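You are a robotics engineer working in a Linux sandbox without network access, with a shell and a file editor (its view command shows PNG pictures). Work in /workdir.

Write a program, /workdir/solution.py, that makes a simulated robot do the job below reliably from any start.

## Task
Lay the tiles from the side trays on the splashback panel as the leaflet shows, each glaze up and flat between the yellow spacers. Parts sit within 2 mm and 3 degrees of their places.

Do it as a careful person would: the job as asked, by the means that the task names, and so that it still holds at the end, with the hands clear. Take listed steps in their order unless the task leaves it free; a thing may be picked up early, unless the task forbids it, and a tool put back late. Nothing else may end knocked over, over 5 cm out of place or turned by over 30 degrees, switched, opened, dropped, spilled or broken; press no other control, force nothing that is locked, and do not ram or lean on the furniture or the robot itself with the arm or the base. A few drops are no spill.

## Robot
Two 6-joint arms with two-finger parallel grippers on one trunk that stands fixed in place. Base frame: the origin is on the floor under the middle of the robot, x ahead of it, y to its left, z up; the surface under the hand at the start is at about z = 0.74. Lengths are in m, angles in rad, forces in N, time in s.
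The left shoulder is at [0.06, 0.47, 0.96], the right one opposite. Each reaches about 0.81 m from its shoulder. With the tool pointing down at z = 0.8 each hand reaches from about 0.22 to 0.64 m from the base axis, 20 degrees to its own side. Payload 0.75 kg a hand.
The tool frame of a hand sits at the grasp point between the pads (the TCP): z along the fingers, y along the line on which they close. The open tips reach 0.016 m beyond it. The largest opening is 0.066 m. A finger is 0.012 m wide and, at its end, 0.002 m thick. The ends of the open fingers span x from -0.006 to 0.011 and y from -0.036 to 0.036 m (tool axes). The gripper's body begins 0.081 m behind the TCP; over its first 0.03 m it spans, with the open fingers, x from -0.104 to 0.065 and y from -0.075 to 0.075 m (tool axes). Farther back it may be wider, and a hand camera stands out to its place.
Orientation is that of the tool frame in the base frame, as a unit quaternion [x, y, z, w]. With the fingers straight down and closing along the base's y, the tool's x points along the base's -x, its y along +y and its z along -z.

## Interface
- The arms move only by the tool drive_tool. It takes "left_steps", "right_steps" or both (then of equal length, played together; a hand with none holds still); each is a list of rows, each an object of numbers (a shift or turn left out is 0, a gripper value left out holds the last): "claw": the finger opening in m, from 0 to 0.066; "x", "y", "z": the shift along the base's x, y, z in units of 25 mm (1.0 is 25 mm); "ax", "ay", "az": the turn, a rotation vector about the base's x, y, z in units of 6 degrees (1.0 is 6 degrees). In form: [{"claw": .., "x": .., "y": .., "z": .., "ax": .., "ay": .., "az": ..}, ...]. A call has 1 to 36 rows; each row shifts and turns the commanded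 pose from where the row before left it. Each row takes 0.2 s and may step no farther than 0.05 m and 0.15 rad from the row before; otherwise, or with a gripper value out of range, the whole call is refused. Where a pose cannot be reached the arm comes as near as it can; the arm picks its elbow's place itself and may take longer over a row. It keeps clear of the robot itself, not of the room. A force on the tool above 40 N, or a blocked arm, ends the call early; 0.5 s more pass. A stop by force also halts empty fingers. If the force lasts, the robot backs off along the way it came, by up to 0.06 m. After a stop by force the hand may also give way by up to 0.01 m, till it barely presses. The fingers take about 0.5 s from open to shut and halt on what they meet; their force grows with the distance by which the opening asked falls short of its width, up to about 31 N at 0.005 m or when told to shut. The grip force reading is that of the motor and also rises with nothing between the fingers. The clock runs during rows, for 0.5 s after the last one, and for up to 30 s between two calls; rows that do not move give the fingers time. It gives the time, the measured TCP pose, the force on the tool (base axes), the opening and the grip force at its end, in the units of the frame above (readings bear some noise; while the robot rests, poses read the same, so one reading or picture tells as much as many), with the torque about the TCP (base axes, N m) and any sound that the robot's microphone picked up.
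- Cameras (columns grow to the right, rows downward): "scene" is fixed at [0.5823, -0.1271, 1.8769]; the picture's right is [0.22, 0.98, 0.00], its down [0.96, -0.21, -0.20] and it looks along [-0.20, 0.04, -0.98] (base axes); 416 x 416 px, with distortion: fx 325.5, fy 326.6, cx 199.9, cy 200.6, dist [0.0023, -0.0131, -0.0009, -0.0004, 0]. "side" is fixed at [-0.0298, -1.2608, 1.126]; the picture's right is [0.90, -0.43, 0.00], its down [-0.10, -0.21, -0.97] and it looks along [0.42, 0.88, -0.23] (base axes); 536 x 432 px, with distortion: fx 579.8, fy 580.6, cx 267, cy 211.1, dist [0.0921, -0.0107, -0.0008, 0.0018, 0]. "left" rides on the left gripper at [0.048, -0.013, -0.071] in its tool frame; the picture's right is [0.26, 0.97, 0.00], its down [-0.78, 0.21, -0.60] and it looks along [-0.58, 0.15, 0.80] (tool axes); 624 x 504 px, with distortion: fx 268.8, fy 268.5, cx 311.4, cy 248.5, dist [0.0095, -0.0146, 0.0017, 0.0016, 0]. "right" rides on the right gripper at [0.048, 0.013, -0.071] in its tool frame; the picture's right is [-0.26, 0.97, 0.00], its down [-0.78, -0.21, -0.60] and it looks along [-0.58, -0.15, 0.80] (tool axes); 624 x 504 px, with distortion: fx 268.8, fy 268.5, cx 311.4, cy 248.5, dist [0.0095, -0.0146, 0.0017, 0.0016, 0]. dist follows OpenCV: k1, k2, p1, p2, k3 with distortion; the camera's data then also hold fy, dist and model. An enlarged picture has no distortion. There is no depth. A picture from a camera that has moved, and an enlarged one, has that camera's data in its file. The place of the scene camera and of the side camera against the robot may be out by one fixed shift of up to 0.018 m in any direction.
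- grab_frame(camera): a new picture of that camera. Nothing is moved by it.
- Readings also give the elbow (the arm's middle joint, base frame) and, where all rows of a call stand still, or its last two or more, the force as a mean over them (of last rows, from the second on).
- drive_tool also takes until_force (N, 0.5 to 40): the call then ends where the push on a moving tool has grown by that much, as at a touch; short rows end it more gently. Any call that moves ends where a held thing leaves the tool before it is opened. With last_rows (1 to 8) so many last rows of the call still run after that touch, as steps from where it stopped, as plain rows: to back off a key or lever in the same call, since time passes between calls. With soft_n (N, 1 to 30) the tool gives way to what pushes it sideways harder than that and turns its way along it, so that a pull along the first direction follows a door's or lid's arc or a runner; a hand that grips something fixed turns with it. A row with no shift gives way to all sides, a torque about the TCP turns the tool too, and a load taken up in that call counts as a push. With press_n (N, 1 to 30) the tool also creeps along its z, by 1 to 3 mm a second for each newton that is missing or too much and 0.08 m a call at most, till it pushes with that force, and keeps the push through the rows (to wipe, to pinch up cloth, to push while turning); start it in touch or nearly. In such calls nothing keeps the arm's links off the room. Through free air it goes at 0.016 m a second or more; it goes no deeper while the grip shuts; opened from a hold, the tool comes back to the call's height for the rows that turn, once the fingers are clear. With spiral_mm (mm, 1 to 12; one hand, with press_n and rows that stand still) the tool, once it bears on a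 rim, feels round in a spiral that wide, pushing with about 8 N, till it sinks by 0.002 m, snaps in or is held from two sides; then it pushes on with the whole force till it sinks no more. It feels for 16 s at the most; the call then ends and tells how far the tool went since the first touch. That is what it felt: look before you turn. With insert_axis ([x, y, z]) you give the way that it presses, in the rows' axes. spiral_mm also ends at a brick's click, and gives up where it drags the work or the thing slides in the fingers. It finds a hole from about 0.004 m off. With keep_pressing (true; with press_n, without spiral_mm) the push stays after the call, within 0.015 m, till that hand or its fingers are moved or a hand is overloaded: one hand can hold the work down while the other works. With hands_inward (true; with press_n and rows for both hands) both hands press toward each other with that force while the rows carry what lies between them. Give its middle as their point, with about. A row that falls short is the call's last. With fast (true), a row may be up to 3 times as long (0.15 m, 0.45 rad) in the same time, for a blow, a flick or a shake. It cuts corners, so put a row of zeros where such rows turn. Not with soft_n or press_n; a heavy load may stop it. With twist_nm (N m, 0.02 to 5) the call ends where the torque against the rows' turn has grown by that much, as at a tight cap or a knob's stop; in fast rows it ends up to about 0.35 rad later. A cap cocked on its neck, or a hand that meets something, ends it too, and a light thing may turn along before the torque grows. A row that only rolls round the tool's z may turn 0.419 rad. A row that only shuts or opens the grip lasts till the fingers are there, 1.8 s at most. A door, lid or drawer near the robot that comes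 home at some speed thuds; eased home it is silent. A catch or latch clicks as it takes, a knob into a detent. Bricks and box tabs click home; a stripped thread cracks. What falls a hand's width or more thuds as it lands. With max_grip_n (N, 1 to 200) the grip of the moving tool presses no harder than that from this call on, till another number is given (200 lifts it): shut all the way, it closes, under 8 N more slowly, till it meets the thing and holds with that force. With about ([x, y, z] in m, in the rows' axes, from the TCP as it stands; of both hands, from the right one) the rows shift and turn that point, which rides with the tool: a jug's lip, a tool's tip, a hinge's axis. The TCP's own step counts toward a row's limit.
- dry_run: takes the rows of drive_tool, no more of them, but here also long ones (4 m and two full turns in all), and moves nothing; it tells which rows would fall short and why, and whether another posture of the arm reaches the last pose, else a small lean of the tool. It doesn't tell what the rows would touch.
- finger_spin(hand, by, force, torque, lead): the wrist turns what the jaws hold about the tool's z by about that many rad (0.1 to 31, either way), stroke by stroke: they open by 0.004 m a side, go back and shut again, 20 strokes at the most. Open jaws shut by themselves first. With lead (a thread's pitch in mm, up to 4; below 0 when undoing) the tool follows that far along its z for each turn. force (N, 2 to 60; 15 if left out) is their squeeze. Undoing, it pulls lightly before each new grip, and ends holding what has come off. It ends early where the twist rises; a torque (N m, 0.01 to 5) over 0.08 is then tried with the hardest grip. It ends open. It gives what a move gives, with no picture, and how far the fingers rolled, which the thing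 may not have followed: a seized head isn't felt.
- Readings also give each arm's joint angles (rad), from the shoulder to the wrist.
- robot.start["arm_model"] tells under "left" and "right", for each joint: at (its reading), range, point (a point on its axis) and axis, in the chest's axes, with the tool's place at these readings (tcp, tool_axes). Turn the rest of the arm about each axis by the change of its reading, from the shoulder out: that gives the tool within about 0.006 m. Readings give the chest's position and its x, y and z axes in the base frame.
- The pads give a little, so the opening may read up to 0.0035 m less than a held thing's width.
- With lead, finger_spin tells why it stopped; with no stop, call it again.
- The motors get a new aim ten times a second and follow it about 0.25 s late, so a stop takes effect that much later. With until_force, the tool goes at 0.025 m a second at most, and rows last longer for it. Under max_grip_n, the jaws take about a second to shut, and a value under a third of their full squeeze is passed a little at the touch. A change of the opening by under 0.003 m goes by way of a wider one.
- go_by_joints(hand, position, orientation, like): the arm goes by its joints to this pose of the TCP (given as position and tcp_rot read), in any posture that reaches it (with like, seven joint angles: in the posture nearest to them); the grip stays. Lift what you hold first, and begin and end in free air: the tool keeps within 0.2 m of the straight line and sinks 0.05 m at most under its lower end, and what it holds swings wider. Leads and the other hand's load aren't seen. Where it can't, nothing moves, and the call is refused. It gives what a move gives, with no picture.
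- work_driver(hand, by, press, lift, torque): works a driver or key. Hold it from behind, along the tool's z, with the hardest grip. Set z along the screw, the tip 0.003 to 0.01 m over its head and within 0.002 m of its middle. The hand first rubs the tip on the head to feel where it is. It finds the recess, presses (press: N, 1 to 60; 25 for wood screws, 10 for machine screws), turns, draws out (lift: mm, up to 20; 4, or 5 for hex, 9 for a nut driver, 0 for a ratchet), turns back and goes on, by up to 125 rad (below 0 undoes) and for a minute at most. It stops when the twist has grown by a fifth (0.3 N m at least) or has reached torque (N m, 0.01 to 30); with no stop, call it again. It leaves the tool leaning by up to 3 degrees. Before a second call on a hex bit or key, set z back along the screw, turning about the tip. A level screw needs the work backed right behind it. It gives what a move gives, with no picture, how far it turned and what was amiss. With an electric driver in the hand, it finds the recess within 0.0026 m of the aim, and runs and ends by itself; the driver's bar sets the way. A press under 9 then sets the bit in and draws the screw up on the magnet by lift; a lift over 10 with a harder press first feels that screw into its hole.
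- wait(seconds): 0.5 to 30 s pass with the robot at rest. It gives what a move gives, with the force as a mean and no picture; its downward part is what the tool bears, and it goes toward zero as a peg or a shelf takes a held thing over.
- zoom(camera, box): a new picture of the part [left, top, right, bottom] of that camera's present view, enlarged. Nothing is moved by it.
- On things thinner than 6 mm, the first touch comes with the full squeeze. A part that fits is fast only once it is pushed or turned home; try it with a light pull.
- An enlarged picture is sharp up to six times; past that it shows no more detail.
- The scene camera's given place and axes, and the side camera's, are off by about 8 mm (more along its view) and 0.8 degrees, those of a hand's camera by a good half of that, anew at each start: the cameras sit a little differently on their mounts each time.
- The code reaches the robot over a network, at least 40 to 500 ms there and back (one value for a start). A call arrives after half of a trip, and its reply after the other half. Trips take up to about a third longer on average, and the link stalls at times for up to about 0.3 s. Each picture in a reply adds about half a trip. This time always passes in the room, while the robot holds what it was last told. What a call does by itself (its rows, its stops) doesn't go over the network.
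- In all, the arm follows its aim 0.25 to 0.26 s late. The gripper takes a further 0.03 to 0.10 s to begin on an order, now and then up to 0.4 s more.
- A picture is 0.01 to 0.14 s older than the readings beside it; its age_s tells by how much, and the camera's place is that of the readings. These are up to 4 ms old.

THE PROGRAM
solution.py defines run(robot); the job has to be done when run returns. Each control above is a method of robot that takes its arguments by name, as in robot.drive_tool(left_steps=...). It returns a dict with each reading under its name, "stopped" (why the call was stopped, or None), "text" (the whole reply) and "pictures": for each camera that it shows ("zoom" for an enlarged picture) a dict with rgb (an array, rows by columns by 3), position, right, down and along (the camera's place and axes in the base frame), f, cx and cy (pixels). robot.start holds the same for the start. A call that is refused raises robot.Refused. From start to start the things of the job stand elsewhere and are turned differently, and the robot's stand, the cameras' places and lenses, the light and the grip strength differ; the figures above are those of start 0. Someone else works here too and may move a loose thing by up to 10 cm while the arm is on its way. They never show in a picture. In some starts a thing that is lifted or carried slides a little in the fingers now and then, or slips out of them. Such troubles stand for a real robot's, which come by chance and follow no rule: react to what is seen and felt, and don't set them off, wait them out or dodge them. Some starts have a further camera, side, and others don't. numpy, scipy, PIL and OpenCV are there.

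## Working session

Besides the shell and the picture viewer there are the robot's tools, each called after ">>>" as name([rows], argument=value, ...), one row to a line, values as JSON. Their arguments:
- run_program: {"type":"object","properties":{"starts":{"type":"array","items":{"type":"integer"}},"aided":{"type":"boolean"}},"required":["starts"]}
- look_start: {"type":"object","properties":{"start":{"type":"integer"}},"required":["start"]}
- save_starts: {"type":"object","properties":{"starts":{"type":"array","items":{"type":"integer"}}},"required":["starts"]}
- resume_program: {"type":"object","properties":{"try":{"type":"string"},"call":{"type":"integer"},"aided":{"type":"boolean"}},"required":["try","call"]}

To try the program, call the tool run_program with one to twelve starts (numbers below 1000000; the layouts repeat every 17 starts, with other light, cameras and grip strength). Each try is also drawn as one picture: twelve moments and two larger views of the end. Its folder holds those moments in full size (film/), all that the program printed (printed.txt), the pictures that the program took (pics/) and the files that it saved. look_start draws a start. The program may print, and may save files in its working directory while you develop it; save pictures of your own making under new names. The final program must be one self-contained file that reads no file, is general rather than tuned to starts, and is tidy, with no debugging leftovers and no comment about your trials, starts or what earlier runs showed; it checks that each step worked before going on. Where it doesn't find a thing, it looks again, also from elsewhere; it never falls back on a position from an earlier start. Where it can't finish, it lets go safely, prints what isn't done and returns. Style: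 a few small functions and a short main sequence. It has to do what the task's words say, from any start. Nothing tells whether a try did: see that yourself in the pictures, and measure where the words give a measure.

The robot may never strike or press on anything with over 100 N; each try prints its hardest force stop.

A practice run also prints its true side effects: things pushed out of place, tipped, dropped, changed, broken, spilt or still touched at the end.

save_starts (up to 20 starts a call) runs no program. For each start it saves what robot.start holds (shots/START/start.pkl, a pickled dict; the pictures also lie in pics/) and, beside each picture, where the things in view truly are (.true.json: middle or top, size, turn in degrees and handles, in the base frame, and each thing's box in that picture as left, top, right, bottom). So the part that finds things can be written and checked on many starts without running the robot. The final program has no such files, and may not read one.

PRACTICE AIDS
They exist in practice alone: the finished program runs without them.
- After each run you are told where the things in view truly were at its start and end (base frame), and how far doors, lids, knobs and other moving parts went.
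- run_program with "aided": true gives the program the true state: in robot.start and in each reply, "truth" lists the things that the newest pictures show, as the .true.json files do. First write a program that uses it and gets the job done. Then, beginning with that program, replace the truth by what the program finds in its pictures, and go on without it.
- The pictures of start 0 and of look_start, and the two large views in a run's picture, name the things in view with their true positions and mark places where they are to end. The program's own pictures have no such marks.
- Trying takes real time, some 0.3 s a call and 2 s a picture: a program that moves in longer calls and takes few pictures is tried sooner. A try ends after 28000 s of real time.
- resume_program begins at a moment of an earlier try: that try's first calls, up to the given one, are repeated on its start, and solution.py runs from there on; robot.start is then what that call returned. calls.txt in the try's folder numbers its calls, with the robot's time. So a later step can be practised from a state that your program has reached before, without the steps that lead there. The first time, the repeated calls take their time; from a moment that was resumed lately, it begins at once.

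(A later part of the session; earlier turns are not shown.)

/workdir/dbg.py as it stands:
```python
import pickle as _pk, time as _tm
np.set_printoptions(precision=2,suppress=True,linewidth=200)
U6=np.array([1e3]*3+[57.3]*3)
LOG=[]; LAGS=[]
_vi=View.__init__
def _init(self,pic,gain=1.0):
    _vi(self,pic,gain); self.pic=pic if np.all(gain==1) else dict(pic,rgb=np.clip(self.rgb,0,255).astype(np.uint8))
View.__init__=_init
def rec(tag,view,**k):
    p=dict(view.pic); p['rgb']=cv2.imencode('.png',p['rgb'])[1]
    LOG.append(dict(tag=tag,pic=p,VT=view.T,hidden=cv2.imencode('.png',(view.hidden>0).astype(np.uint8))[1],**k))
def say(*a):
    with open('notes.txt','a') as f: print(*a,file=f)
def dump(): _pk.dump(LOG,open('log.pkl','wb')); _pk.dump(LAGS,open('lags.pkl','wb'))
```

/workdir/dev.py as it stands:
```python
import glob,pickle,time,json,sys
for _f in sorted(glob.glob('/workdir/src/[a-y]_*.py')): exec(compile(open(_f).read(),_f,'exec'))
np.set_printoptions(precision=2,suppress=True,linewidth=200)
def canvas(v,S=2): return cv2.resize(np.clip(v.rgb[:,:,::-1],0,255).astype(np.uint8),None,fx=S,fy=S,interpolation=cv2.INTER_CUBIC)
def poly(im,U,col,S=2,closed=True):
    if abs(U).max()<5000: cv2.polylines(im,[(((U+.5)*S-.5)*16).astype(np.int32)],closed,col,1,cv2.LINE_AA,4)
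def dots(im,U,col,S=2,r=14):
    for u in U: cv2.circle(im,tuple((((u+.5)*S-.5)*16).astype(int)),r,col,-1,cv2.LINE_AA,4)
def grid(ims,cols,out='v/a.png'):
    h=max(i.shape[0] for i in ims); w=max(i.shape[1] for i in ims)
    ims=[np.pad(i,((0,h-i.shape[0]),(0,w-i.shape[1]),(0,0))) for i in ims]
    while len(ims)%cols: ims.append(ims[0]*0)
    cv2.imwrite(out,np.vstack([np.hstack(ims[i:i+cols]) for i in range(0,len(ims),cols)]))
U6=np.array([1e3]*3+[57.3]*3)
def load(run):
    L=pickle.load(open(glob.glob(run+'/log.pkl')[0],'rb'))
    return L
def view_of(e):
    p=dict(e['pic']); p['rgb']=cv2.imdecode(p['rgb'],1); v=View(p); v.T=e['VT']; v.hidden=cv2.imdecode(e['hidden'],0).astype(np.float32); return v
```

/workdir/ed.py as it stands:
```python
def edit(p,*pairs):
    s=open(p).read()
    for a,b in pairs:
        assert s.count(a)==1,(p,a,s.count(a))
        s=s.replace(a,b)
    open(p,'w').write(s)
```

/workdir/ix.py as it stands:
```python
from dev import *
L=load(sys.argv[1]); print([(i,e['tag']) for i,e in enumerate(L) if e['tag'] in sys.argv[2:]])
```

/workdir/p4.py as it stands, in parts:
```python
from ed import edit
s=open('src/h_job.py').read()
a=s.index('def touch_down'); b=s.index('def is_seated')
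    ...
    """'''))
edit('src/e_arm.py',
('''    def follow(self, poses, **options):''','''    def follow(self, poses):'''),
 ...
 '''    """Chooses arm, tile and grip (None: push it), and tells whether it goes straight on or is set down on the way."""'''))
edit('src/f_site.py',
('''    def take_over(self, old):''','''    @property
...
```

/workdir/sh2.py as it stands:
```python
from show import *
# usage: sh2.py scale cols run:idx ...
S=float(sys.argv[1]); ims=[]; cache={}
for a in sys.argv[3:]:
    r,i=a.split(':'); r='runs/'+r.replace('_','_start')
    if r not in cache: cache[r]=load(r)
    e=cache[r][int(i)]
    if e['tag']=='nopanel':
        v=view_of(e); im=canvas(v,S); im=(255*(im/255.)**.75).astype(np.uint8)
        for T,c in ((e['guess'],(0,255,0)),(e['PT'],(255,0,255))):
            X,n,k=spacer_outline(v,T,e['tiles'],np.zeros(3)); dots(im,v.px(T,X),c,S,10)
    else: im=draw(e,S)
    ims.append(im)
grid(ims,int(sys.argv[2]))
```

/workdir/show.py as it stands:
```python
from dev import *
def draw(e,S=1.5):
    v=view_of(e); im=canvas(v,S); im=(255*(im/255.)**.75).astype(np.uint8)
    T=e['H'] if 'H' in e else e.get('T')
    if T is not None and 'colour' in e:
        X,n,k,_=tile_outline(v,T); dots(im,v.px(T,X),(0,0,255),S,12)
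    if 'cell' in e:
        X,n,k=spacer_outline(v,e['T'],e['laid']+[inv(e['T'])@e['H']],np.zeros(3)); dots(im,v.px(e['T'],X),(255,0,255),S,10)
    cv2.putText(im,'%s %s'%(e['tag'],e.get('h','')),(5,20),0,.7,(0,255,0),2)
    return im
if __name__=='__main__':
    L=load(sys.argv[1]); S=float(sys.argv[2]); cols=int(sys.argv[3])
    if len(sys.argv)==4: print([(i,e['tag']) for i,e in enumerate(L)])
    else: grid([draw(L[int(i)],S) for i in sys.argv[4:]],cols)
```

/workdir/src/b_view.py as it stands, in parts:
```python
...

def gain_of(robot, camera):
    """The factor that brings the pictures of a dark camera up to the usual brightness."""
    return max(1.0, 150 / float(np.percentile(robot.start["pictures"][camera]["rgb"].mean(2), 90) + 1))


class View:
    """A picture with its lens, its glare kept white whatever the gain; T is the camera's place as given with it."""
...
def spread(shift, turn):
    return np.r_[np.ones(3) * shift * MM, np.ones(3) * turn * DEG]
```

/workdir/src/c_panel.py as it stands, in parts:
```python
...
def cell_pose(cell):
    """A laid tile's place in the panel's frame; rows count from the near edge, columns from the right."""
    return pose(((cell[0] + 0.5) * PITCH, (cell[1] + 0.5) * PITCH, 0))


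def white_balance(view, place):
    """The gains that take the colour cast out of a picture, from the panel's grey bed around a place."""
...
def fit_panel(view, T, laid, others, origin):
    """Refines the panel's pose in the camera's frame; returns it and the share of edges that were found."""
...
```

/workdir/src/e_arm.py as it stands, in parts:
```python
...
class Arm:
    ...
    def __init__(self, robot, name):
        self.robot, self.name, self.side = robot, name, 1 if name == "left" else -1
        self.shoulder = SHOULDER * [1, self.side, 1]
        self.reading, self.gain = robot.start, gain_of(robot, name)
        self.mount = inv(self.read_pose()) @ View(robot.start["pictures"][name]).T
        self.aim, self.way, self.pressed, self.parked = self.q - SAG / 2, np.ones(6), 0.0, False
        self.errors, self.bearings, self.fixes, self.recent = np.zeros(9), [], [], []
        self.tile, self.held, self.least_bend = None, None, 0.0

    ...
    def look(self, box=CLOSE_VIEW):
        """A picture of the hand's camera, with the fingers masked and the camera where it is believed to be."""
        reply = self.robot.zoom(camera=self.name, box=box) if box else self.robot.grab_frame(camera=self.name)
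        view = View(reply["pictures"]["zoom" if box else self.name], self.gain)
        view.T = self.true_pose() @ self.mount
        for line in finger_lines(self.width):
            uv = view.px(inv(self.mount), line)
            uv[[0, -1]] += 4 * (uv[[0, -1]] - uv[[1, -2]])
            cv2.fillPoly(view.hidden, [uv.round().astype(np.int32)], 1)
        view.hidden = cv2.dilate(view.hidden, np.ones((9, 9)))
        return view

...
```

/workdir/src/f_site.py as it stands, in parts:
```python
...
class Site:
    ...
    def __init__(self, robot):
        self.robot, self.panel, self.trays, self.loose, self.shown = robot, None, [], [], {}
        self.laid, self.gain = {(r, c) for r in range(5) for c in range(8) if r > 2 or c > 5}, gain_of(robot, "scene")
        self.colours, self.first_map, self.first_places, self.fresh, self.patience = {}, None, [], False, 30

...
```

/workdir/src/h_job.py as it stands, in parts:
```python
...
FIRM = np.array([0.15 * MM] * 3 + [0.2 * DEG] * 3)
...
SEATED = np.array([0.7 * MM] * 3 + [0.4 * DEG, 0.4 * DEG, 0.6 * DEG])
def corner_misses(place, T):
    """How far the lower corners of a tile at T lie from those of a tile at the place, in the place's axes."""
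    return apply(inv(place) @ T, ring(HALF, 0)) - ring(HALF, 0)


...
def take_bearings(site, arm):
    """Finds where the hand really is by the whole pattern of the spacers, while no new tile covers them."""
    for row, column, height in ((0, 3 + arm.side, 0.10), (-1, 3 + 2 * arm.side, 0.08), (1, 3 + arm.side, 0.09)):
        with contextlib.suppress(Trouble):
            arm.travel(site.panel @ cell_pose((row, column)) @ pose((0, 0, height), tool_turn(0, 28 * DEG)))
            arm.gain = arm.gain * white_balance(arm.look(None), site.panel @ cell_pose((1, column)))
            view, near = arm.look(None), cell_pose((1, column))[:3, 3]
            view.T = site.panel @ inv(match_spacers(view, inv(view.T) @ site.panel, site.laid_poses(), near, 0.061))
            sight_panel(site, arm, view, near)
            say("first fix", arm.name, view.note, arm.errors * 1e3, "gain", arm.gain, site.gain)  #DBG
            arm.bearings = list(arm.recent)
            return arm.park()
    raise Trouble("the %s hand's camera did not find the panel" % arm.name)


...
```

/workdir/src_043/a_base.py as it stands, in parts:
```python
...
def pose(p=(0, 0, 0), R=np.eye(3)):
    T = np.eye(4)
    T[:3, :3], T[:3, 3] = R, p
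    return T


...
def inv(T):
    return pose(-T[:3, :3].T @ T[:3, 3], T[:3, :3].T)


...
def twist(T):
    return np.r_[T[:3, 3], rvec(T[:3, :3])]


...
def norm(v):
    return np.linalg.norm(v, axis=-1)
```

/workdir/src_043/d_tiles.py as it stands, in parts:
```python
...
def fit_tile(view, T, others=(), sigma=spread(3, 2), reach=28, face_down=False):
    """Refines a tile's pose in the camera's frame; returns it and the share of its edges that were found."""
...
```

```bash
cd /workdir && sed -n '1,4p;62,135p' runs/051_start2125/notes.txt | cut -c1-170; python3 ix.py runs/051_start2125 nopanel laid | cut -c1-600
```

```text
panel [ 413.6  -233.16  761.      0.      0.     -0.76]
first fix right panel 0.96 [  1.     0.93 270.  ] [ -7.84  -3.98  20.42  -2.79   7.84 -12.05  -3.37 -12.18   0.31] gain [1. 1. 1.] [1.01 0.99 0.99]
first fix left panel 0.98 [  1.     0.97 254.  ] [ -2.99   1.54  -5.11 -76.6  -12.92  -2.55   3.18  -5.07   0.75] gain [0.93 1.03 1.11] [1.01 0.99 0.99]
survey 18 whi(0.70 0.98 1.00) whi(0.68 0.99 1.00) whi(0.68 1.00 1.00) whi(0.65 1.00 1.00) whi(0.65 0.98 1.00) whi(0.65 0.96 1.00) whi(0.65 0.98 1.00) whi(0.64 0.97 1.00) 
  on panel [-56.83 231.97 -20.77  -0.19  -0.83   0.75]
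MOVE (2, 5) white left direct [359.85  -0.45  -0.01] lean 30 back -0 t 332.4
 spot 1.00 [-0.21 -0.12 -0.17  0.03  0.05 -0.14] 0.15
 pick 1.00 [ 0.34 -0.16  0.3  -0.12 -0.3  -0.21] white [41. 43. 40.] [30. 28. 21.] [118. 121. 117.] [-4.7, 10.9, 4.4]
 pick 1.00 [ 0.4  -0.57  0.1  -0.08 -0.09 -0.04] white [41. 43. 41.] [30. 28. 21.] [115. 117. 112.] [-1.5, 4.2, 3.4]
  held 0.99 0.00 [ 0.14 -0.03  0.17  0.06 -0.01  0.01] depth 5.1 0.0468
TROUBLE stopped in row 9 (left hand): the held thing left the tool; the commanded pose is now the measured one 348.9
survey 17 whi*0.544,0.033(0.63 1.05 1.00) unshown [(2, 4)]
MOVE (2, 5) white left direct [543.98  33.18 -72.01] lean 26 back 13 t 358.6
 examine 0 0.85 [ -0.18  -4.82   3.22  -1.46 -11.54  -3.03]
 examine 1 0.94 [ -0.84  -2.49   9.14 -13.9    3.07  -3.39]
  on panel [124.37 263.96   7.8  -14.53   1.82  15.45]
MOVE (2, 5) white left direct [541.47  29.13 -74.8 ] lean 30 back -0 t 379.7
 spot 0.83 [-5.39 -5.24 -3.33  0.    0.78 -0.66] 2.80
 pick 0.86 [-0.18  0.11  0.14 -0.16 -0.71  0.02] white [37. 36. 32.] [26. 22. 15.] [118. 120. 117.] [-6.0, 3.2, 4.5]
 pick 0.89 [ 0.21 -0.49 -0.07 -0.07 -0.22 -0.13] white [35. 34. 29.] [25. 21. 14.] [122. 124. 121.] [-8.5, 5.7, 4.8]
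  held 0.82 0.85 [ 0.07 -0.05 -0.    0.    0.02 -0.06] depth 4.5 0.0468
TROUBLE stopped in row 7 (left hand): the held thing left the tool; the commanded pose is now the measured one 402.5
survey 17 whi*0.566,0.026(0.55 1.06 1.00) unshown [(2, 4)]
MOVE (2, 5) white right stage [566.14  25.8   45.  ] lean 42 back -0 t 412.1
 examine 0 0.84 [ 2.19  9.41  7.24  0.4   0.41 -0.94]
TROUBLE a stray tile was not made out 426.2
survey 17 whi*0.566,0.026(0.54 1.06 1.00) unshown [(2, 4)]
MOVE (2, 3) white right stage [566.14  25.8   45.  ] lean 42 back -0 t 438.4
 examine 0 0.54 [ -0.83 -30.43   4.68   1.42   1.39  43.71]
TROUBLE a stray tile was not made out 452.5
survey 17 whi*0.566,0.026(0.55 1.06 1.00) unshown [(2, 4)]
MOVE (2, 3) white right stage [566.14  25.8   45.  ] lean 42 back -0 t 464.7
survey 17 whi*0.566,0.026(0.54 1.06 1.00) unshown [(2, 4)]
MOVE (2, 3) white right stage [566.14  25.8   45.  ] lean 42 back -0 t 464.7
 examine 0 0.56 [-10.09 -27.63   8.67   2.13 -10.76 -40.21]
TROUBLE a stray tile was not made out 486.0
survey 17 whi*0.566,0.026(0.54 1.06 1.00) unshown [(2, 4)]
MOVE (2, 3) white right direct [ 582.   -360.5   -75.01] lean 30 back -0 t 498.2
 spot 0.97 [-4.18 -1.71  0.54 -0.07 -1.09 -1.84] 1.11
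 pick 0.84 [ 0.22  0.21 -0.44  0.04 -0.4   0.04] white [58. 59. 56.] [42. 38. 31.] [130. 132. 125.] [1.7, 0.5, 4.3]
 pick 0.83 [ 0.12  0.37 -0.31  0.12 -0.12  0.01] white [61. 62. 59.] [47. 42. 35.] [148. 149. 143.] [-9.0, -4.0, 4.7]
  held 0.99 0.00 [ 0.09 -0.03  0.07 -0.08 -0.02  0.04] depth 4.3 0.0468
  held 0.93 0.00 [-0.03 -0.06 -0.06 -0.    0.03  0.01] depth 4.2 0.0468
 lay z 28.0 roll 0 panel 0.81 [  0.37   0.49 150.  ] [-1.98 -6.09 -0.53  0.31  0.78 -0.17] aside 6.16 above -0.1 [0.0, -1.2, 4.0] 1.202
  held 0.96 0.00 [-0.05  0.05 -0.02 -0.03  0.03 -0.  ] depth 4.2 0.0468
 lay z 12.0 roll 0 panel 0.93 [  0.96   0.9  144.  ] [ 0.65 -1.02 -2.17  0.08 -0.15  0.11] aside 1.07 above -2.1 [1.7, 3.5, 4.2] 1.253
  held 0.87 0.98 [-0.05  0.03  0.05 -0.03 -0.   -0.01] depth 4.3 0.0468
 lay z 2.5 roll 0 panel 0.91 [  0.98   0.84 101.  ] [-0.66  0.04  0.73  0.04  0.27  0.04] aside 0.68 above 0.9 [-5.4, -6.0, 4.4] 1.267
 laid 0.98 0.98 panel 0.78 [  0.96   0.58 120.  ] [-0.16 -0.41  0.03 -0.05 -0.05  0.26] white
MOVE (2, 2) white right direct [ 543.  -516.5   12. ] lean 22 back 0 t 539.5
 spot 1.00 [ 2.02 12.93 -1.62  0.18  0.75  0.14] 2.32
 pick 0.98 [-0.04  0.19  0.15 -0.17 -0.   -0.05] white [44. 45. 44.] [33. 30. 24.] [132. 134. 127.] [2.4, 0.0, 5.5]
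 pick 0.89 [ 0.23 -0.35 -0.3   0.12 -0.25  0.05] white [44. 45. 43.] [31. 27. 22.] [145. 146. 139.] [-3.5, 0.8, 5.4]
  held 1.00 0.00 [ 0.01 -0.05 -0.08  0.02 -0.06  0.19] depth 5.3 0.0468
  held 0.99 0.00 [-0.07  0.08 -0.01 -0.04  0.02  0.02] depth 5.3 0.0468
 lay z 28.0 roll 0 panel 0.86 [  0.98   0.73 165.  ] [-1.89 -6.43 -5.92 -1.12  0.6  -0.01] aside 6.44 above -5.2 [-14.4, -12.0, 2.9] 1.120
  held 0.91 0.00 [-0.05  0.03 -0.01 -0.05 -0.    0.01] depth 5.3 0.0468
 lay z 12.0 roll 0 panel 0.92 [  0.99   0.85 141.  ] [ 2.67  0.42  1.87  0.12 -0.27 -0.24] aside 2.77 above 2.0 [2.0, 0.9, 4.6] 1.149
  held 0.83 0.83 [ 0.09  0.05  0.01 -0.11 -1.26 -0.12] depth 5.3 0.0468
 lay z 3.5 roll 0 panel 0.88 [  0.95   0.8  125.  ] [ 1.07 -1.03  0.31 -0.37 -1.44 -0.14] aside 1.14 above 1.1 [-3.7, -3.6, 4.0] 1.160
  held 1.00 0.00 [-0.03  0.02 -0.03 -0.02  0.1  -0.  ] depth 5.2 0.0468
 lay z 3.5 roll 0 panel 0.91 [  0.99   0.82 104.  ] [-0.67  0.13 -0.41 -0.19  0.06 -0.13] aside 0.73 above -0.3 [-4.4, -2.6, 4.1] 1.171
 laid 0.96 0.97 panel 0.84 [  0.7    0.41 107.  ] [ 0.14 -0.32  0.06  0.01 -0.17  0.3 ] white
MOVE (2, 1) white right direct [ 526.5 -446.    12. ] lean 18 back 1 t 579.5
 spot 1.00 [ 1.18  1.58 -0.53 -0.12 -0.37 -0.56] 0.47
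 pick 1.00 [-0.02 -0.36 -0.61  0.06 -0.09 -0.01] white [48. 49. 47.] [36. 32. 26.] [116. 117. 112.] [0.9, -0.1, 5.2]
 pick 1.00 [ 0.23 -0.14  0.07 -0.   -0.12  0.03] white [55. 56. 54.] [41. 36. 30.] [147. 149. 142.] [-0.8, -0.3, 4.6]
  held 0.98 0.00 [ 0.09 -0.06  0.1  -0.02 -0.05  0.09] depth 4.2 0.0468
  held 0.92 0.92 [-0.87  0.1  -2.22  0.07  4.62 -0.17] depth 2.1 0.0468
 lay z 28.0 roll 0 panel 0.93 [  0.99   0.87 147.  ] [-1.19 -3.16 -4.73 -0.05  4.81 -0.21] aside 3.24 above -2.7 [2.5, 2.7, 3.5] 1.018
  held 0.86 0.89 [ 0.01  0.   -0.01  0.    0.02 -0.01] depth 2.1 0.0468
 lay z 12.0 roll 0 panel 0.90 [  0.98   0.82 130.  ] [ 1.35 -0.92 -0.24 -0.08 -0.36 -0.37] aside 1.51 above -0.1 [1.5, 2.7, 4.5] 1.008
  held 0.99 0.00 [ 0.01  0.   -0.02 -0.01  0.12 -0.02] depth 2.1 0.0468
 lay z 2.5 roll 0 panel 0.95 [  0.99   0.92 104.  ] [-0.61  0.25  0.63  0.01  0.24  0.24] aside 0.71 above 0.7 [2.1, 1.3, 4.6] 1.021
 laid 0.99 0.99 panel 0.90 [  1.     0.81 141.  ] [-0.03  0.21  0.15  0.01 -0.09 -0.16] white
MOVE (2, 0) white right direct [ 510.5 -376.    15. ] lean 18 back 1 t 607.3
 spot 1.00 [ 1.92 -0.1  -0.59  0.02 -0.39 -1.11] 0.29
 pick 1.00 [ 0.08 -0.22 -0.54  0.17 -0.14  0.09] white [49. 50. 48.] [37. 33. 27.] [123. 124. 119.] [-2.4, -0.9, 5.3]
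[(13, 'laid'), (23, 'nopanel'), (35, 'nopanel'), (47, 'nopanel'), (60, 'nopanel'), (124, 'laid'), (133, 'laid'), (141, 'laid'), (149, 'laid'), (159, 'laid'), (167, 'laid'), (175, 'laid'), (193, 'laid'), (205, 'laid'), (217, 'laid'), (229, 'laid'), (237, 'laid'), (250, 'laid'), (258, 'laid'), (266, 'laid'), (283, 'laid'), (292, 'laid'), (307, 'laid'), (316, 'laid'), (370, 'laid'), (431, 'laid'), (484, 'nopanel')]
```

```bash
cd /workdir && python3 sh2.py 1.0 3 051_2125:23 051_2125:35 051_2125:47 051_2125:60 051_2125:175 051_2125:316; sed -n '20,60p' runs/051_start2125/notes.txt | grep -v "pick\|held" | cut -c1-150; tail -52 runs/051_start2125/notes.txt | grep -v "^survey\|wide" | cut -c1-130 | head -24
```

```text
MOVE (2, 5) white left direct [358.34   0.     0.  ] lean 30 back -0 t 130.9
 spot 1.00 [-1.81  2.73 -0.03  0.08 -1.27  0.18] 0.65
panel 0.56 [  0.48   0.58 103.  ]
TROUBLE the spacers were not seen 158.8
survey 17 whi*0.358,0.000(0.76 1.14 1.00) unshown []
MOVE (2, 5) white left direct [358.34   0.     0.  ] lean 30 back -0 t 178.2
 spot 1.00 [ 2.45  0.4   0.49 -0.19 -0.78  0.28] 0.16
panel 0.61 [  0.6    0.57 103.  ]
TROUBLE the spacers were not seen 204.2
survey 17 whi*0.358,0.000(0.77 1.13 1.00) unshown []
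MOVE (2, 5) white left direct [358.34   0.     0.  ] lean 30 back -0 t 223.4
 spot 1.00 [ 1.33  0.3   1.26 -0.51 -0.44 -0.09] 0.16
panel 0.58 [ 0.49  0.59 99.  ]
TROUBLE the spacers were not seen 250.1
survey 17 whi*0.358,0.000(0.77 1.13 1.00) unshown []
MOVE (2, 5) white left direct [358.34   0.     0.  ] lean 30 back -0 t 269.5
 spot 1.00 [ 0.92  0.99  1.12 -0.57 -0.62  0.25] 0.64
 lay z 28.0 roll 0 panel 0.74 [  0.85   0.62 106.  ] [-0.01 -0.72 -1.16 -0.22  0.74  0.  ] aside 0.72 above -0.8 [0.3, -0.8, 4.1] 1.160
panel 0.62 [ 0.24  0.42 71.  ]
TROUBLE the spacers were not seen 299.0
survey 17 whi*0.360,-0.002(0.77 1.13 1.01) unshown []
MOVE (2, 5) white left direct [360.33  -1.55   0.  ] lean 30 back -0 t 318.3
 stroked [-1.79  1.27 -3.75] [-15.7, 12.2, 3.3]
MOVE (2, 5) white left direct [546.94  47.95   0.  ] lean 30 back -0 t 1910.1
 examine 0 0.84 [  1.79   1.04   1.52   1.14 -10.47  -0.08]
 examine -1 0.96 [-0.8   1.23  0.21  4.18  0.6  -0.42]
  on panel [129.58 281.62  -3.02   2.62  -1.82 -89.2 ]
 laid 0.42 0.67 panel 0.66 [0.55 2.  ] [-0.18 -1.62 -0.13 -0.06  0.03  0.25] white
MOVE (2, 5) white left direct [546.91  46.71   0.03] lean 30 back -0 t 1939.5
 screened 0.73 1.00
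 spot 1.00 [ 0.39  0.84  3.64 -0.34  0.11 -0.57] 0.11
 pick 0.95 [ 1.33  0.42  0.74 -0.02 -0.45 -0.15] black [14. 12. 12.] [21. 30. 48.] [84. 85. 81.] [-0.8, 2.6, 4.0]
 pick 0.94 [ 0.11 -0.07 -0.15  0.07 -0.11  0.1 ] black [11. 10.  9.] [22. 28. 40.] [79. 80. 76.] [-14.4, 11.8, 15.8]
 pick 0.92 [ 0.12 -0.24  0.09  0.12 -0.02  0.13] black [13. 12. 11.] [24. 31. 45.] [86. 87. 83.] [1.4, -3.1, 9.1]
 pick 0.92 [-0.08  0.14 -0.21  0.03 -0.05  0.09] black [13. 12. 11.] [24. 31. 44.] [88. 89. 85.] [-6.4, 3.2, 13.6]
TROUBLE the fingers did not get down beside a tile 1974.8
MOVE (2, 5) white left direct [546.91  46.71 -89.96] lean 34 back -0 t 1984.7
 screened 0.73 1.00
 spot 1.00 [-6.58 -6.33 -1.95 -1.4   1.34 -1.11] 2.77
 pick 1.00 [ 0.2   0.92 -0.24  0.79 -0.13  0.54] white [88. 89. 86.] [36. 34. 30.] [116. 118. 114.] [-10.3, 7.0, 5.1]
 pick 1.00 [-0.01 -0.15  0.17  0.39 -0.02  0.01] white [89. 90. 87.] [32. 29. 24.] [117. 118. 115.] [-18.3, 14.3, 16.0]
 pick 0.93 [ 0.13 -0.16 -0.07  0.07  0.06  0.01] white [81. 82. 79.] [27. 24. 20.] [113. 115. 111.] [-13.0, 9.5, 13.4]
 pick 0.94 [ 0.18 -0.15  0.04  0.13  0.05  0.04] white [76. 77. 73.] [25. 22. 18.] [106. 107. 103.] [-9.0, 7.7, 13.9]
TROUBLE the fingers did not get down beside a tile 2028.1
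MOVE (2, 5) white left direct [546.91  46.71   0.03] lean 30 back -0 t 2038.0
 screened 0.72 1.00
```

View /workdir/v/a.png

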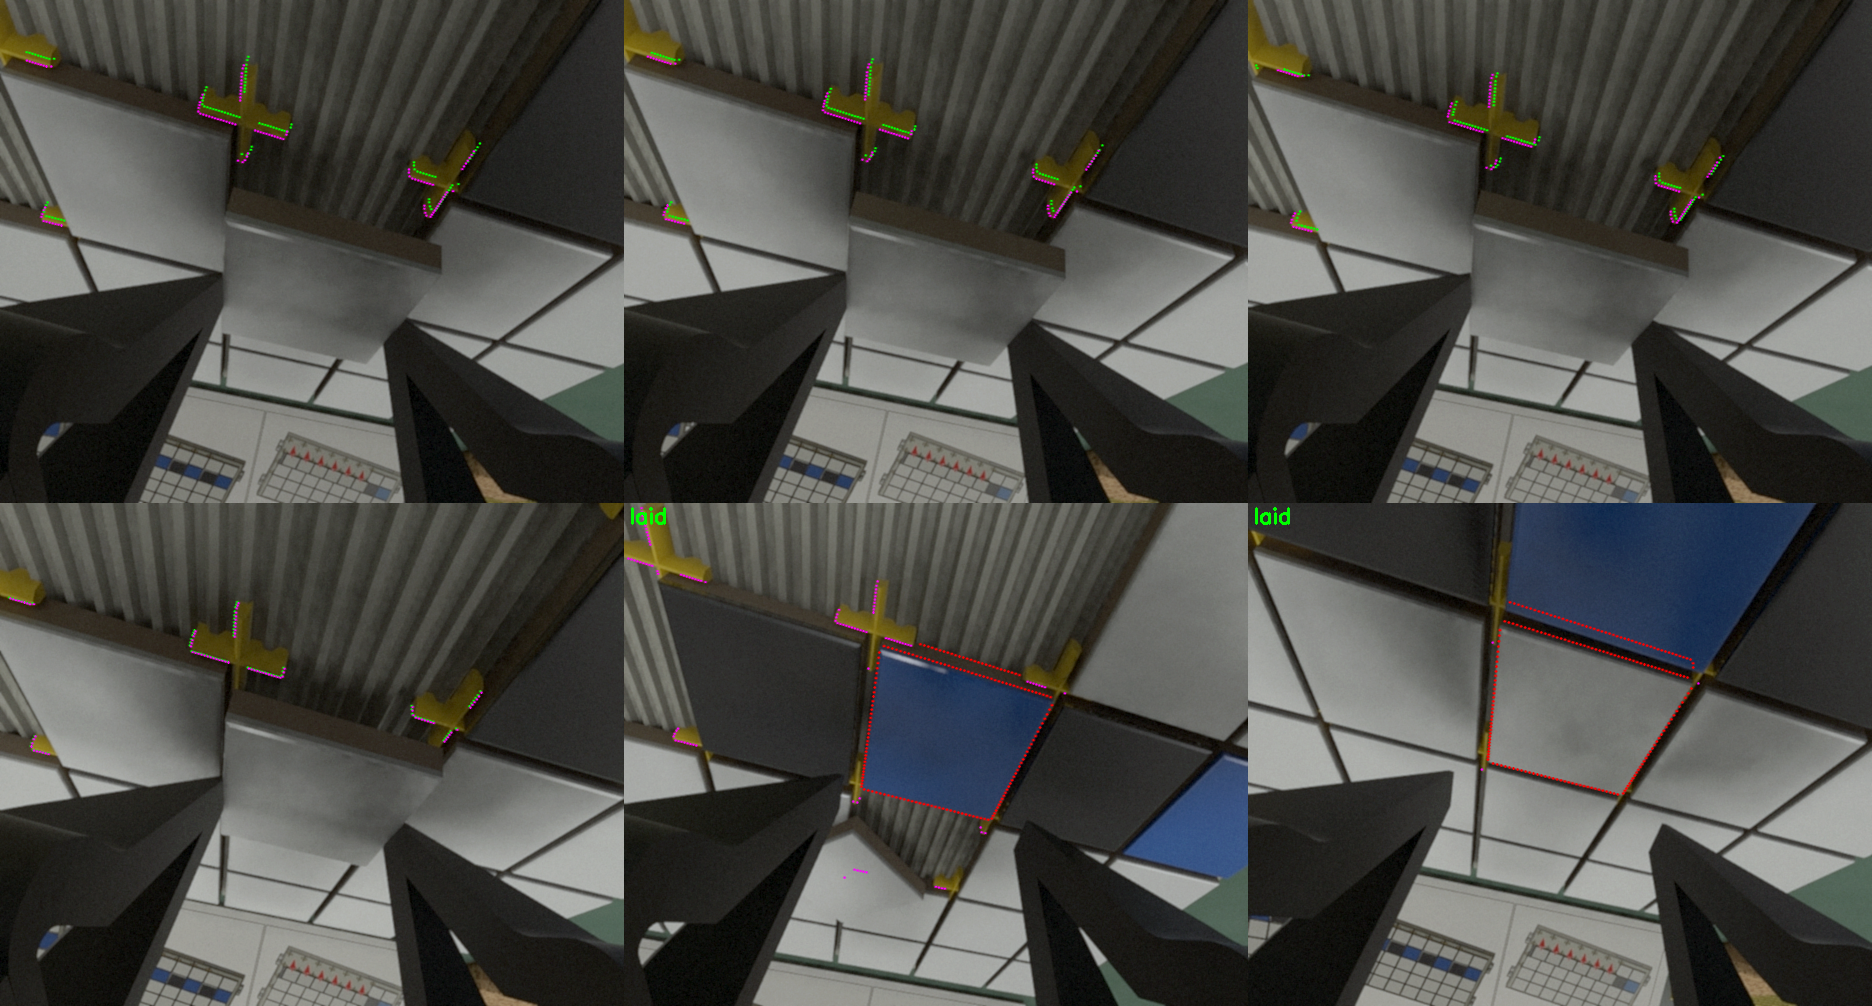

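```bash
cd /workdir && nproc && cat > t74.py <<'E'
from dev import *
from multiprocessing import Pool
cv2.setNumThreads(1)
TS=(0,170,200,230)
def vo(e,t):
    p=dict(e['pic']); p['rgb']=cv2.imdecode(p['rgb'],1); b=np.percentile(p['rgb'].mean(2),90)+1
    v=View(p,np.clip(t/b,1,3)); v.T=e['VT']; v.hidden=cv2.imdecode(e['hidden'],0).astype(np.float32); return v,b
def job(run):
    L=load(run); out=[]; rng=np.random.default_rng(0)
    for i,e in enumerate(L):
        if e['tag'] not in ('laid','lay','nopanel','pick'): continue
        if e['tag'] in('lay','pick') and i%4: continue
        row=[]
        for t in TS:
            v,b=vo(e,t)
            if e['tag']=='nopanel':
                r=[fit_panel(v,e['guess'],e['tiles'],[],e['near'])[1],0,0,0]
            elif e['tag']=='pick':
                T,s=fit_tile(v,e['T0'],(),spread(2,1.2),18)
                r=[s,fit_tile(v,e['T']@pose((.012,.009,0)),(),spread(2,1.2),18)[1],norm(twist(inv(e['T'])@T)[:3])*1e3,0]
            else:
                C=cell_pose(e['cell']); H=inv(e['T'])@e['H']
                pan,sp=fit_panel(v,e['T']@pose((.001,.001,0)),e['laid'],[H],C[:3,3]); nb=[inv(C)@T for T in e['laid']]
                wrong=fit_panel(v,e['T']@pose((.017,-.014,0)),e['laid'],[H],C[:3,3]); wrong=wrong[1]*(norm((wrong[0]-e['T'])[:3,3])>.004)
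                if e['tag']=='laid':
                    T,s=fit_tile(v,pan@C,nb,SEATED,10); r=[sp,wrong,s,abs(corner_misses(pan@C,T)).max()*1e3]
                else: r=[sp,wrong,fit_tile(v,e['H'],(),FIRM,6)[1],norm((pan@C-e['T']@C)[:3,3])*1e3]
            row.append(r)
        out.append((run,i,e['tag'],b,np.array(row)))
    return out
runs=sorted(glob.glob('runs/051_*'))
with Pool(4) as P: R=sum(P.map(job,runs,1),[])
pickle.dump(R,open('/tmp/expo.pkl','wb'))
for tag in ('pick','lay','laid','nopanel'):
    A=np.array([r[4] for r in R if r[2]==tag]); print(tag,len(A),'p90',np.percentile([r[3] for r in R if r[2]==tag],[0,5,25,50,75,95]).round())
    for j,t in enumerate(TS): print('  ',t,*[np.percentile(A[:,j,k],[0,2,10,50] if k in(0,) or (k==2 and tag!='pick') else [50,90,98,100]) for k in range(4)])
for r in R:
    if '2125' in r[0] and r[1] in (23,35,47,60,167,316,370,431,484): print(r[1],r[2],round(r[3]),*r[4])
E
time timeout 550 python3 t74.py
```

```text
2
pick 235 p90 [ 89. 103. 119. 133. 149. 170.]
   0 [0.   0.43 0.76 0.98] [0.17 0.31 0.56 0.57] [0.01 0.03 1.21 5.71] [0. 0. 0. 0.]
   170 [0.02 0.45 0.79 0.99] [0.18 0.39 0.56 0.57] [0.01 0.05 1.28 5.78] [0. 0. 0. 0.]
   200 [0.06 0.46 0.8  0.99] [0.18 0.43 0.56 0.57] [0.01 0.06 1.22 5.8 ] [0. 0. 0. 0.]
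   230 [0.09 0.46 0.81 0.99] [0.19 0.44 0.56 0.57] [0.02 0.08 2.14 5.81] [0. 0. 0. 0.]
lay 197 p90 [109. 132. 148. 164. 178. 202.]
   0 [0.66 0.79 0.84 0.92] [0.05 0.19 0.26 0.34] [0.52 0.72 0.79 0.96] [0.   0.01 0.16 0.89]
   170 [0.74 0.81 0.85 0.93] [0.05 0.19 0.26 0.34] [0.55 0.72 0.8  0.97] [0.   0.02 0.16 0.89]
   200 [0.78 0.82 0.87 0.94] [0.05 0.19 0.27 0.33] [0.57 0.72 0.82 0.97] [0.01 0.02 0.13 0.87]
   230 [0.79 0.83 0.88 0.95] [0.06 0.21 0.28 0.36] [0.55 0.74 0.83 0.98] [0.01 0.02 0.15 0.88]
laid 220 p90 [119. 142. 168. 182. 196. 223.]
   0 [0.63 0.77 0.82 0.88] [0.03 0.07 0.14 0.22] [0.41 0.77 0.84 0.95] [0.51 0.63 0.78 1.68]
   170 [0.7  0.78 0.83 0.88] [0.03 0.07 0.14 0.22] [0.55 0.79 0.85 0.95] [0.51 0.63 0.78 1.75]
   200 [0.75 0.8  0.85 0.9 ] [0.04 0.07 0.16 0.22] [0.68 0.79 0.87 0.96] [0.52 0.63 0.78 1.79]
   230 [0.79 0.82 0.87 0.91] [0.04 0.09 0.2  0.23] [0.72 0.79 0.88 0.96] [0.52 0.63 0.79 1.83]
nopanel 5 p90 [115. 116. 122. 123. 130. 161.]
   0 [0.25 0.27 0.35 0.58] [0. 0. 0. 0.] [0. 0. 0. 0.] [0. 0. 0. 0.]
   170 [0.26 0.3  0.46 0.78] [0. 0. 0. 0.] [0. 0. 0. 0.] [0. 0. 0. 0.]
   200 [0.26 0.31 0.49 0.83] [0. 0. 0. 0.] [0. 0. 0. 0.] [0. 0. 0. 0.]
   230 [0.31 0.35 0.52 0.86] [0. 0. 0. 0.] [0. 0. 0. 0.] [0. 0. 0. 0.]
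23 nopanel 115 [0.5 0.  0.  0. ] [0.78 0.   0.   0.  ] [0.83 0.   0.   0.  ] [0.86 0.   0.   0.  ]
35 nopanel 123 [0.59 0.   0.   0.  ] [0.78 0.   0.   0.  ] [0.82 0.   0.   0.  ] [0.85 0.   0.   0.  ]
47 nopanel 122 [0.58 0.   0.   0.  ] [0.78 0.   0.   0.  ] [0.85 0.   0.   0.  ] [0.89 0.   0.   0.  ]
60 nopanel 130 [0.65 0.   0.   0.  ] [0.86 0.   0.   0.  ] [0.91 0.   0.   0.  ] [0.94 0.   0.   0.  ]
167 laid 133 [0.78 0.02 0.82 0.19] [0.84 0.03 0.87 0.19] [0.85 0.03 0.9  0.19] [0.87 0.04 0.92 0.19]
316 laid 138 [0.66 0.04 0.77 0.4 ] [0.75 0.05 0.98 0.39] [0.86 0.06 1.   0.39] [0.91 0.07 1.   0.39]
370 laid 139 [0.69 0.04 0.7  0.31] [0.8  0.05 0.85 0.3 ] [0.88 0.05 0.98 0.29] [0.93 0.06 1.   0.28]
431 laid 138 [0.63 0.05 0.41 1.68] [0.7  0.06 0.55 1.75] [0.75 0.06 0.68 1.79] [0.79 0.07 0.72 1.83]
484 nopanel 169 [0.25 0.   0.   0.  ] [0.26 0.   0.   0.  ] [0.26 0.   0.   0.  ] [0.31 0.   0.   0.  ]
real	8m57.165s
user	17m23.666s
sys	0m3.881s
```

```bash
cd /workdir && python3 - <<'E'
from ed import edit
edit('src/b_view.py',
('''def gain_of(robot, camera):
    """The factor that brings the pictures of a dark camera up to the usual brightness."""
    return max(1.0, 150 / float(np.percentile(robot.start["pictures"][camera]["rgb"].mean(2), 90) + 1))
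''','''def exposure(pic, level):
    """The gain that brings the light parts of a dark picture up to this level."""
    return np.clip(level / (np.percentile(pic["rgb"].mean(2), 90) + 1), 1, 5)
'''))
edit('src/e_arm.py',
('self.reading, self.gain = robot.start, gain_of(robot, name)','self.reading, self.balance = robot.start, np.ones(3)'),
('''        view = View(reply["pictures"]["zoom" if box else self.name], self.gain)
''','''        pic = reply["pictures"]["zoom" if box else self.name]
        view = View(pic, self.balance * exposure(pic, 215))
'''))
edit('src/f_site.py',
('''        self.laid, self.gain = {(r, c) for r in range(5) for c in range(8) if r > 2 or c > 5}, gain_of(robot, "scene")
''','''        self.gain = exposure(robot.start["pictures"]["scene"], 150)
        self.laid = {(r, c) for r in range(5) for c in range(8) if r > 2 or c > 5}
'''))
edit('src/h_job.py',
('arm.gain = arm.gain * white_balance(','arm.balance *= white_balance('),
('"gain", arm.gain,','"gain", arm.balance,'))
edit('dbg.py',('self.pic=pic if np.all(gain==1) else dict(pic,rgb=np.clip(self.rgb,0,255).astype(np.uint8))','self.pic=dict(pic,gain=np.array(gain))'))
edit('dev.py',("v=View(p); v.T=e['VT']","v=View(p,p.get('gain',1)); v.T=e['VT']"))
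E
grep -n "gain" src/*.py | cut -c1-150; ./final.sh /tmp/fin.py && python3 lint.py /tmp/fin.py; ./mk.sh
```

```text
src/b_view.py:6:    """The gain that brings the light parts of a dark picture up to this level."""
src/b_view.py:11:    """A picture with its lens, its glare kept white whatever the gain; T is the camera's place as given with it."""
src/b_view.py:13:    def __init__(self, pic, gain=1.0):
src/b_view.py:14:        rgb = pic["rgb"].astype(np.float32) * np.float32(gain)
src/c_panel.py:14:    """The gains that take the colour cast out of a picture, from the panel's grey bed around a place."""
src/e_arm.py:215:        """Comes down to the goal, and does so again while the joints stick short of it or slide past it."""
src/f_site.py:69:        self.gain = exposure(robot.start["pictures"]["scene"], 150)
src/f_site.py:100:        return View(self.robot.zoom(camera="scene", box=box)["pictures"]["zoom"], self.gain)
src/f_site.py:105:            self.gain = self.gain * white_balance(self.overview([x, y, BED_Z], radius), flat(x, y, BED_Z))
src/h_job.py:38:    """A tile's colour from the near rim of its glaze, where no lamp is mirrored, against the biscuit below it."""
src/h_job.py:304:            say("first fix", arm.name, view.note, arm.errors * 1e3, "gain", arm.balance, site.gain)  #DBG
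src/h_job.py:340:        return look_again(site, arms, site.colours[cell])
src/h_job.py:367:def look_again(site, arms, colour):
src/h_job.py:377:    """Brings a tile into the cell, trying again where a step fails."""
src/h_job.py:390:            look_again(site, arms, site.colours[cell])
src/h_job.py:396:    """Fills the cells in their order, and goes over them again while the scene camera shows an open one."""
lines 1586 longest 120
functions 156 longest [(26, 'search_tile'), (25, 'square_scores'), (25, 'fit_fingers'), (24, 'next_move'), (23, 'bring_tile'), (20, 'survey'), (20, 'find_panel'), (19, 'steep_tiles')]
unused def run
['        print("Not done: %d tiles are not laid, as %s." % (40 - len(site.laid), trouble))', '        print("Not done: the %s tile of row %d, column %d." % (site.colours[cell], *cell))']
```

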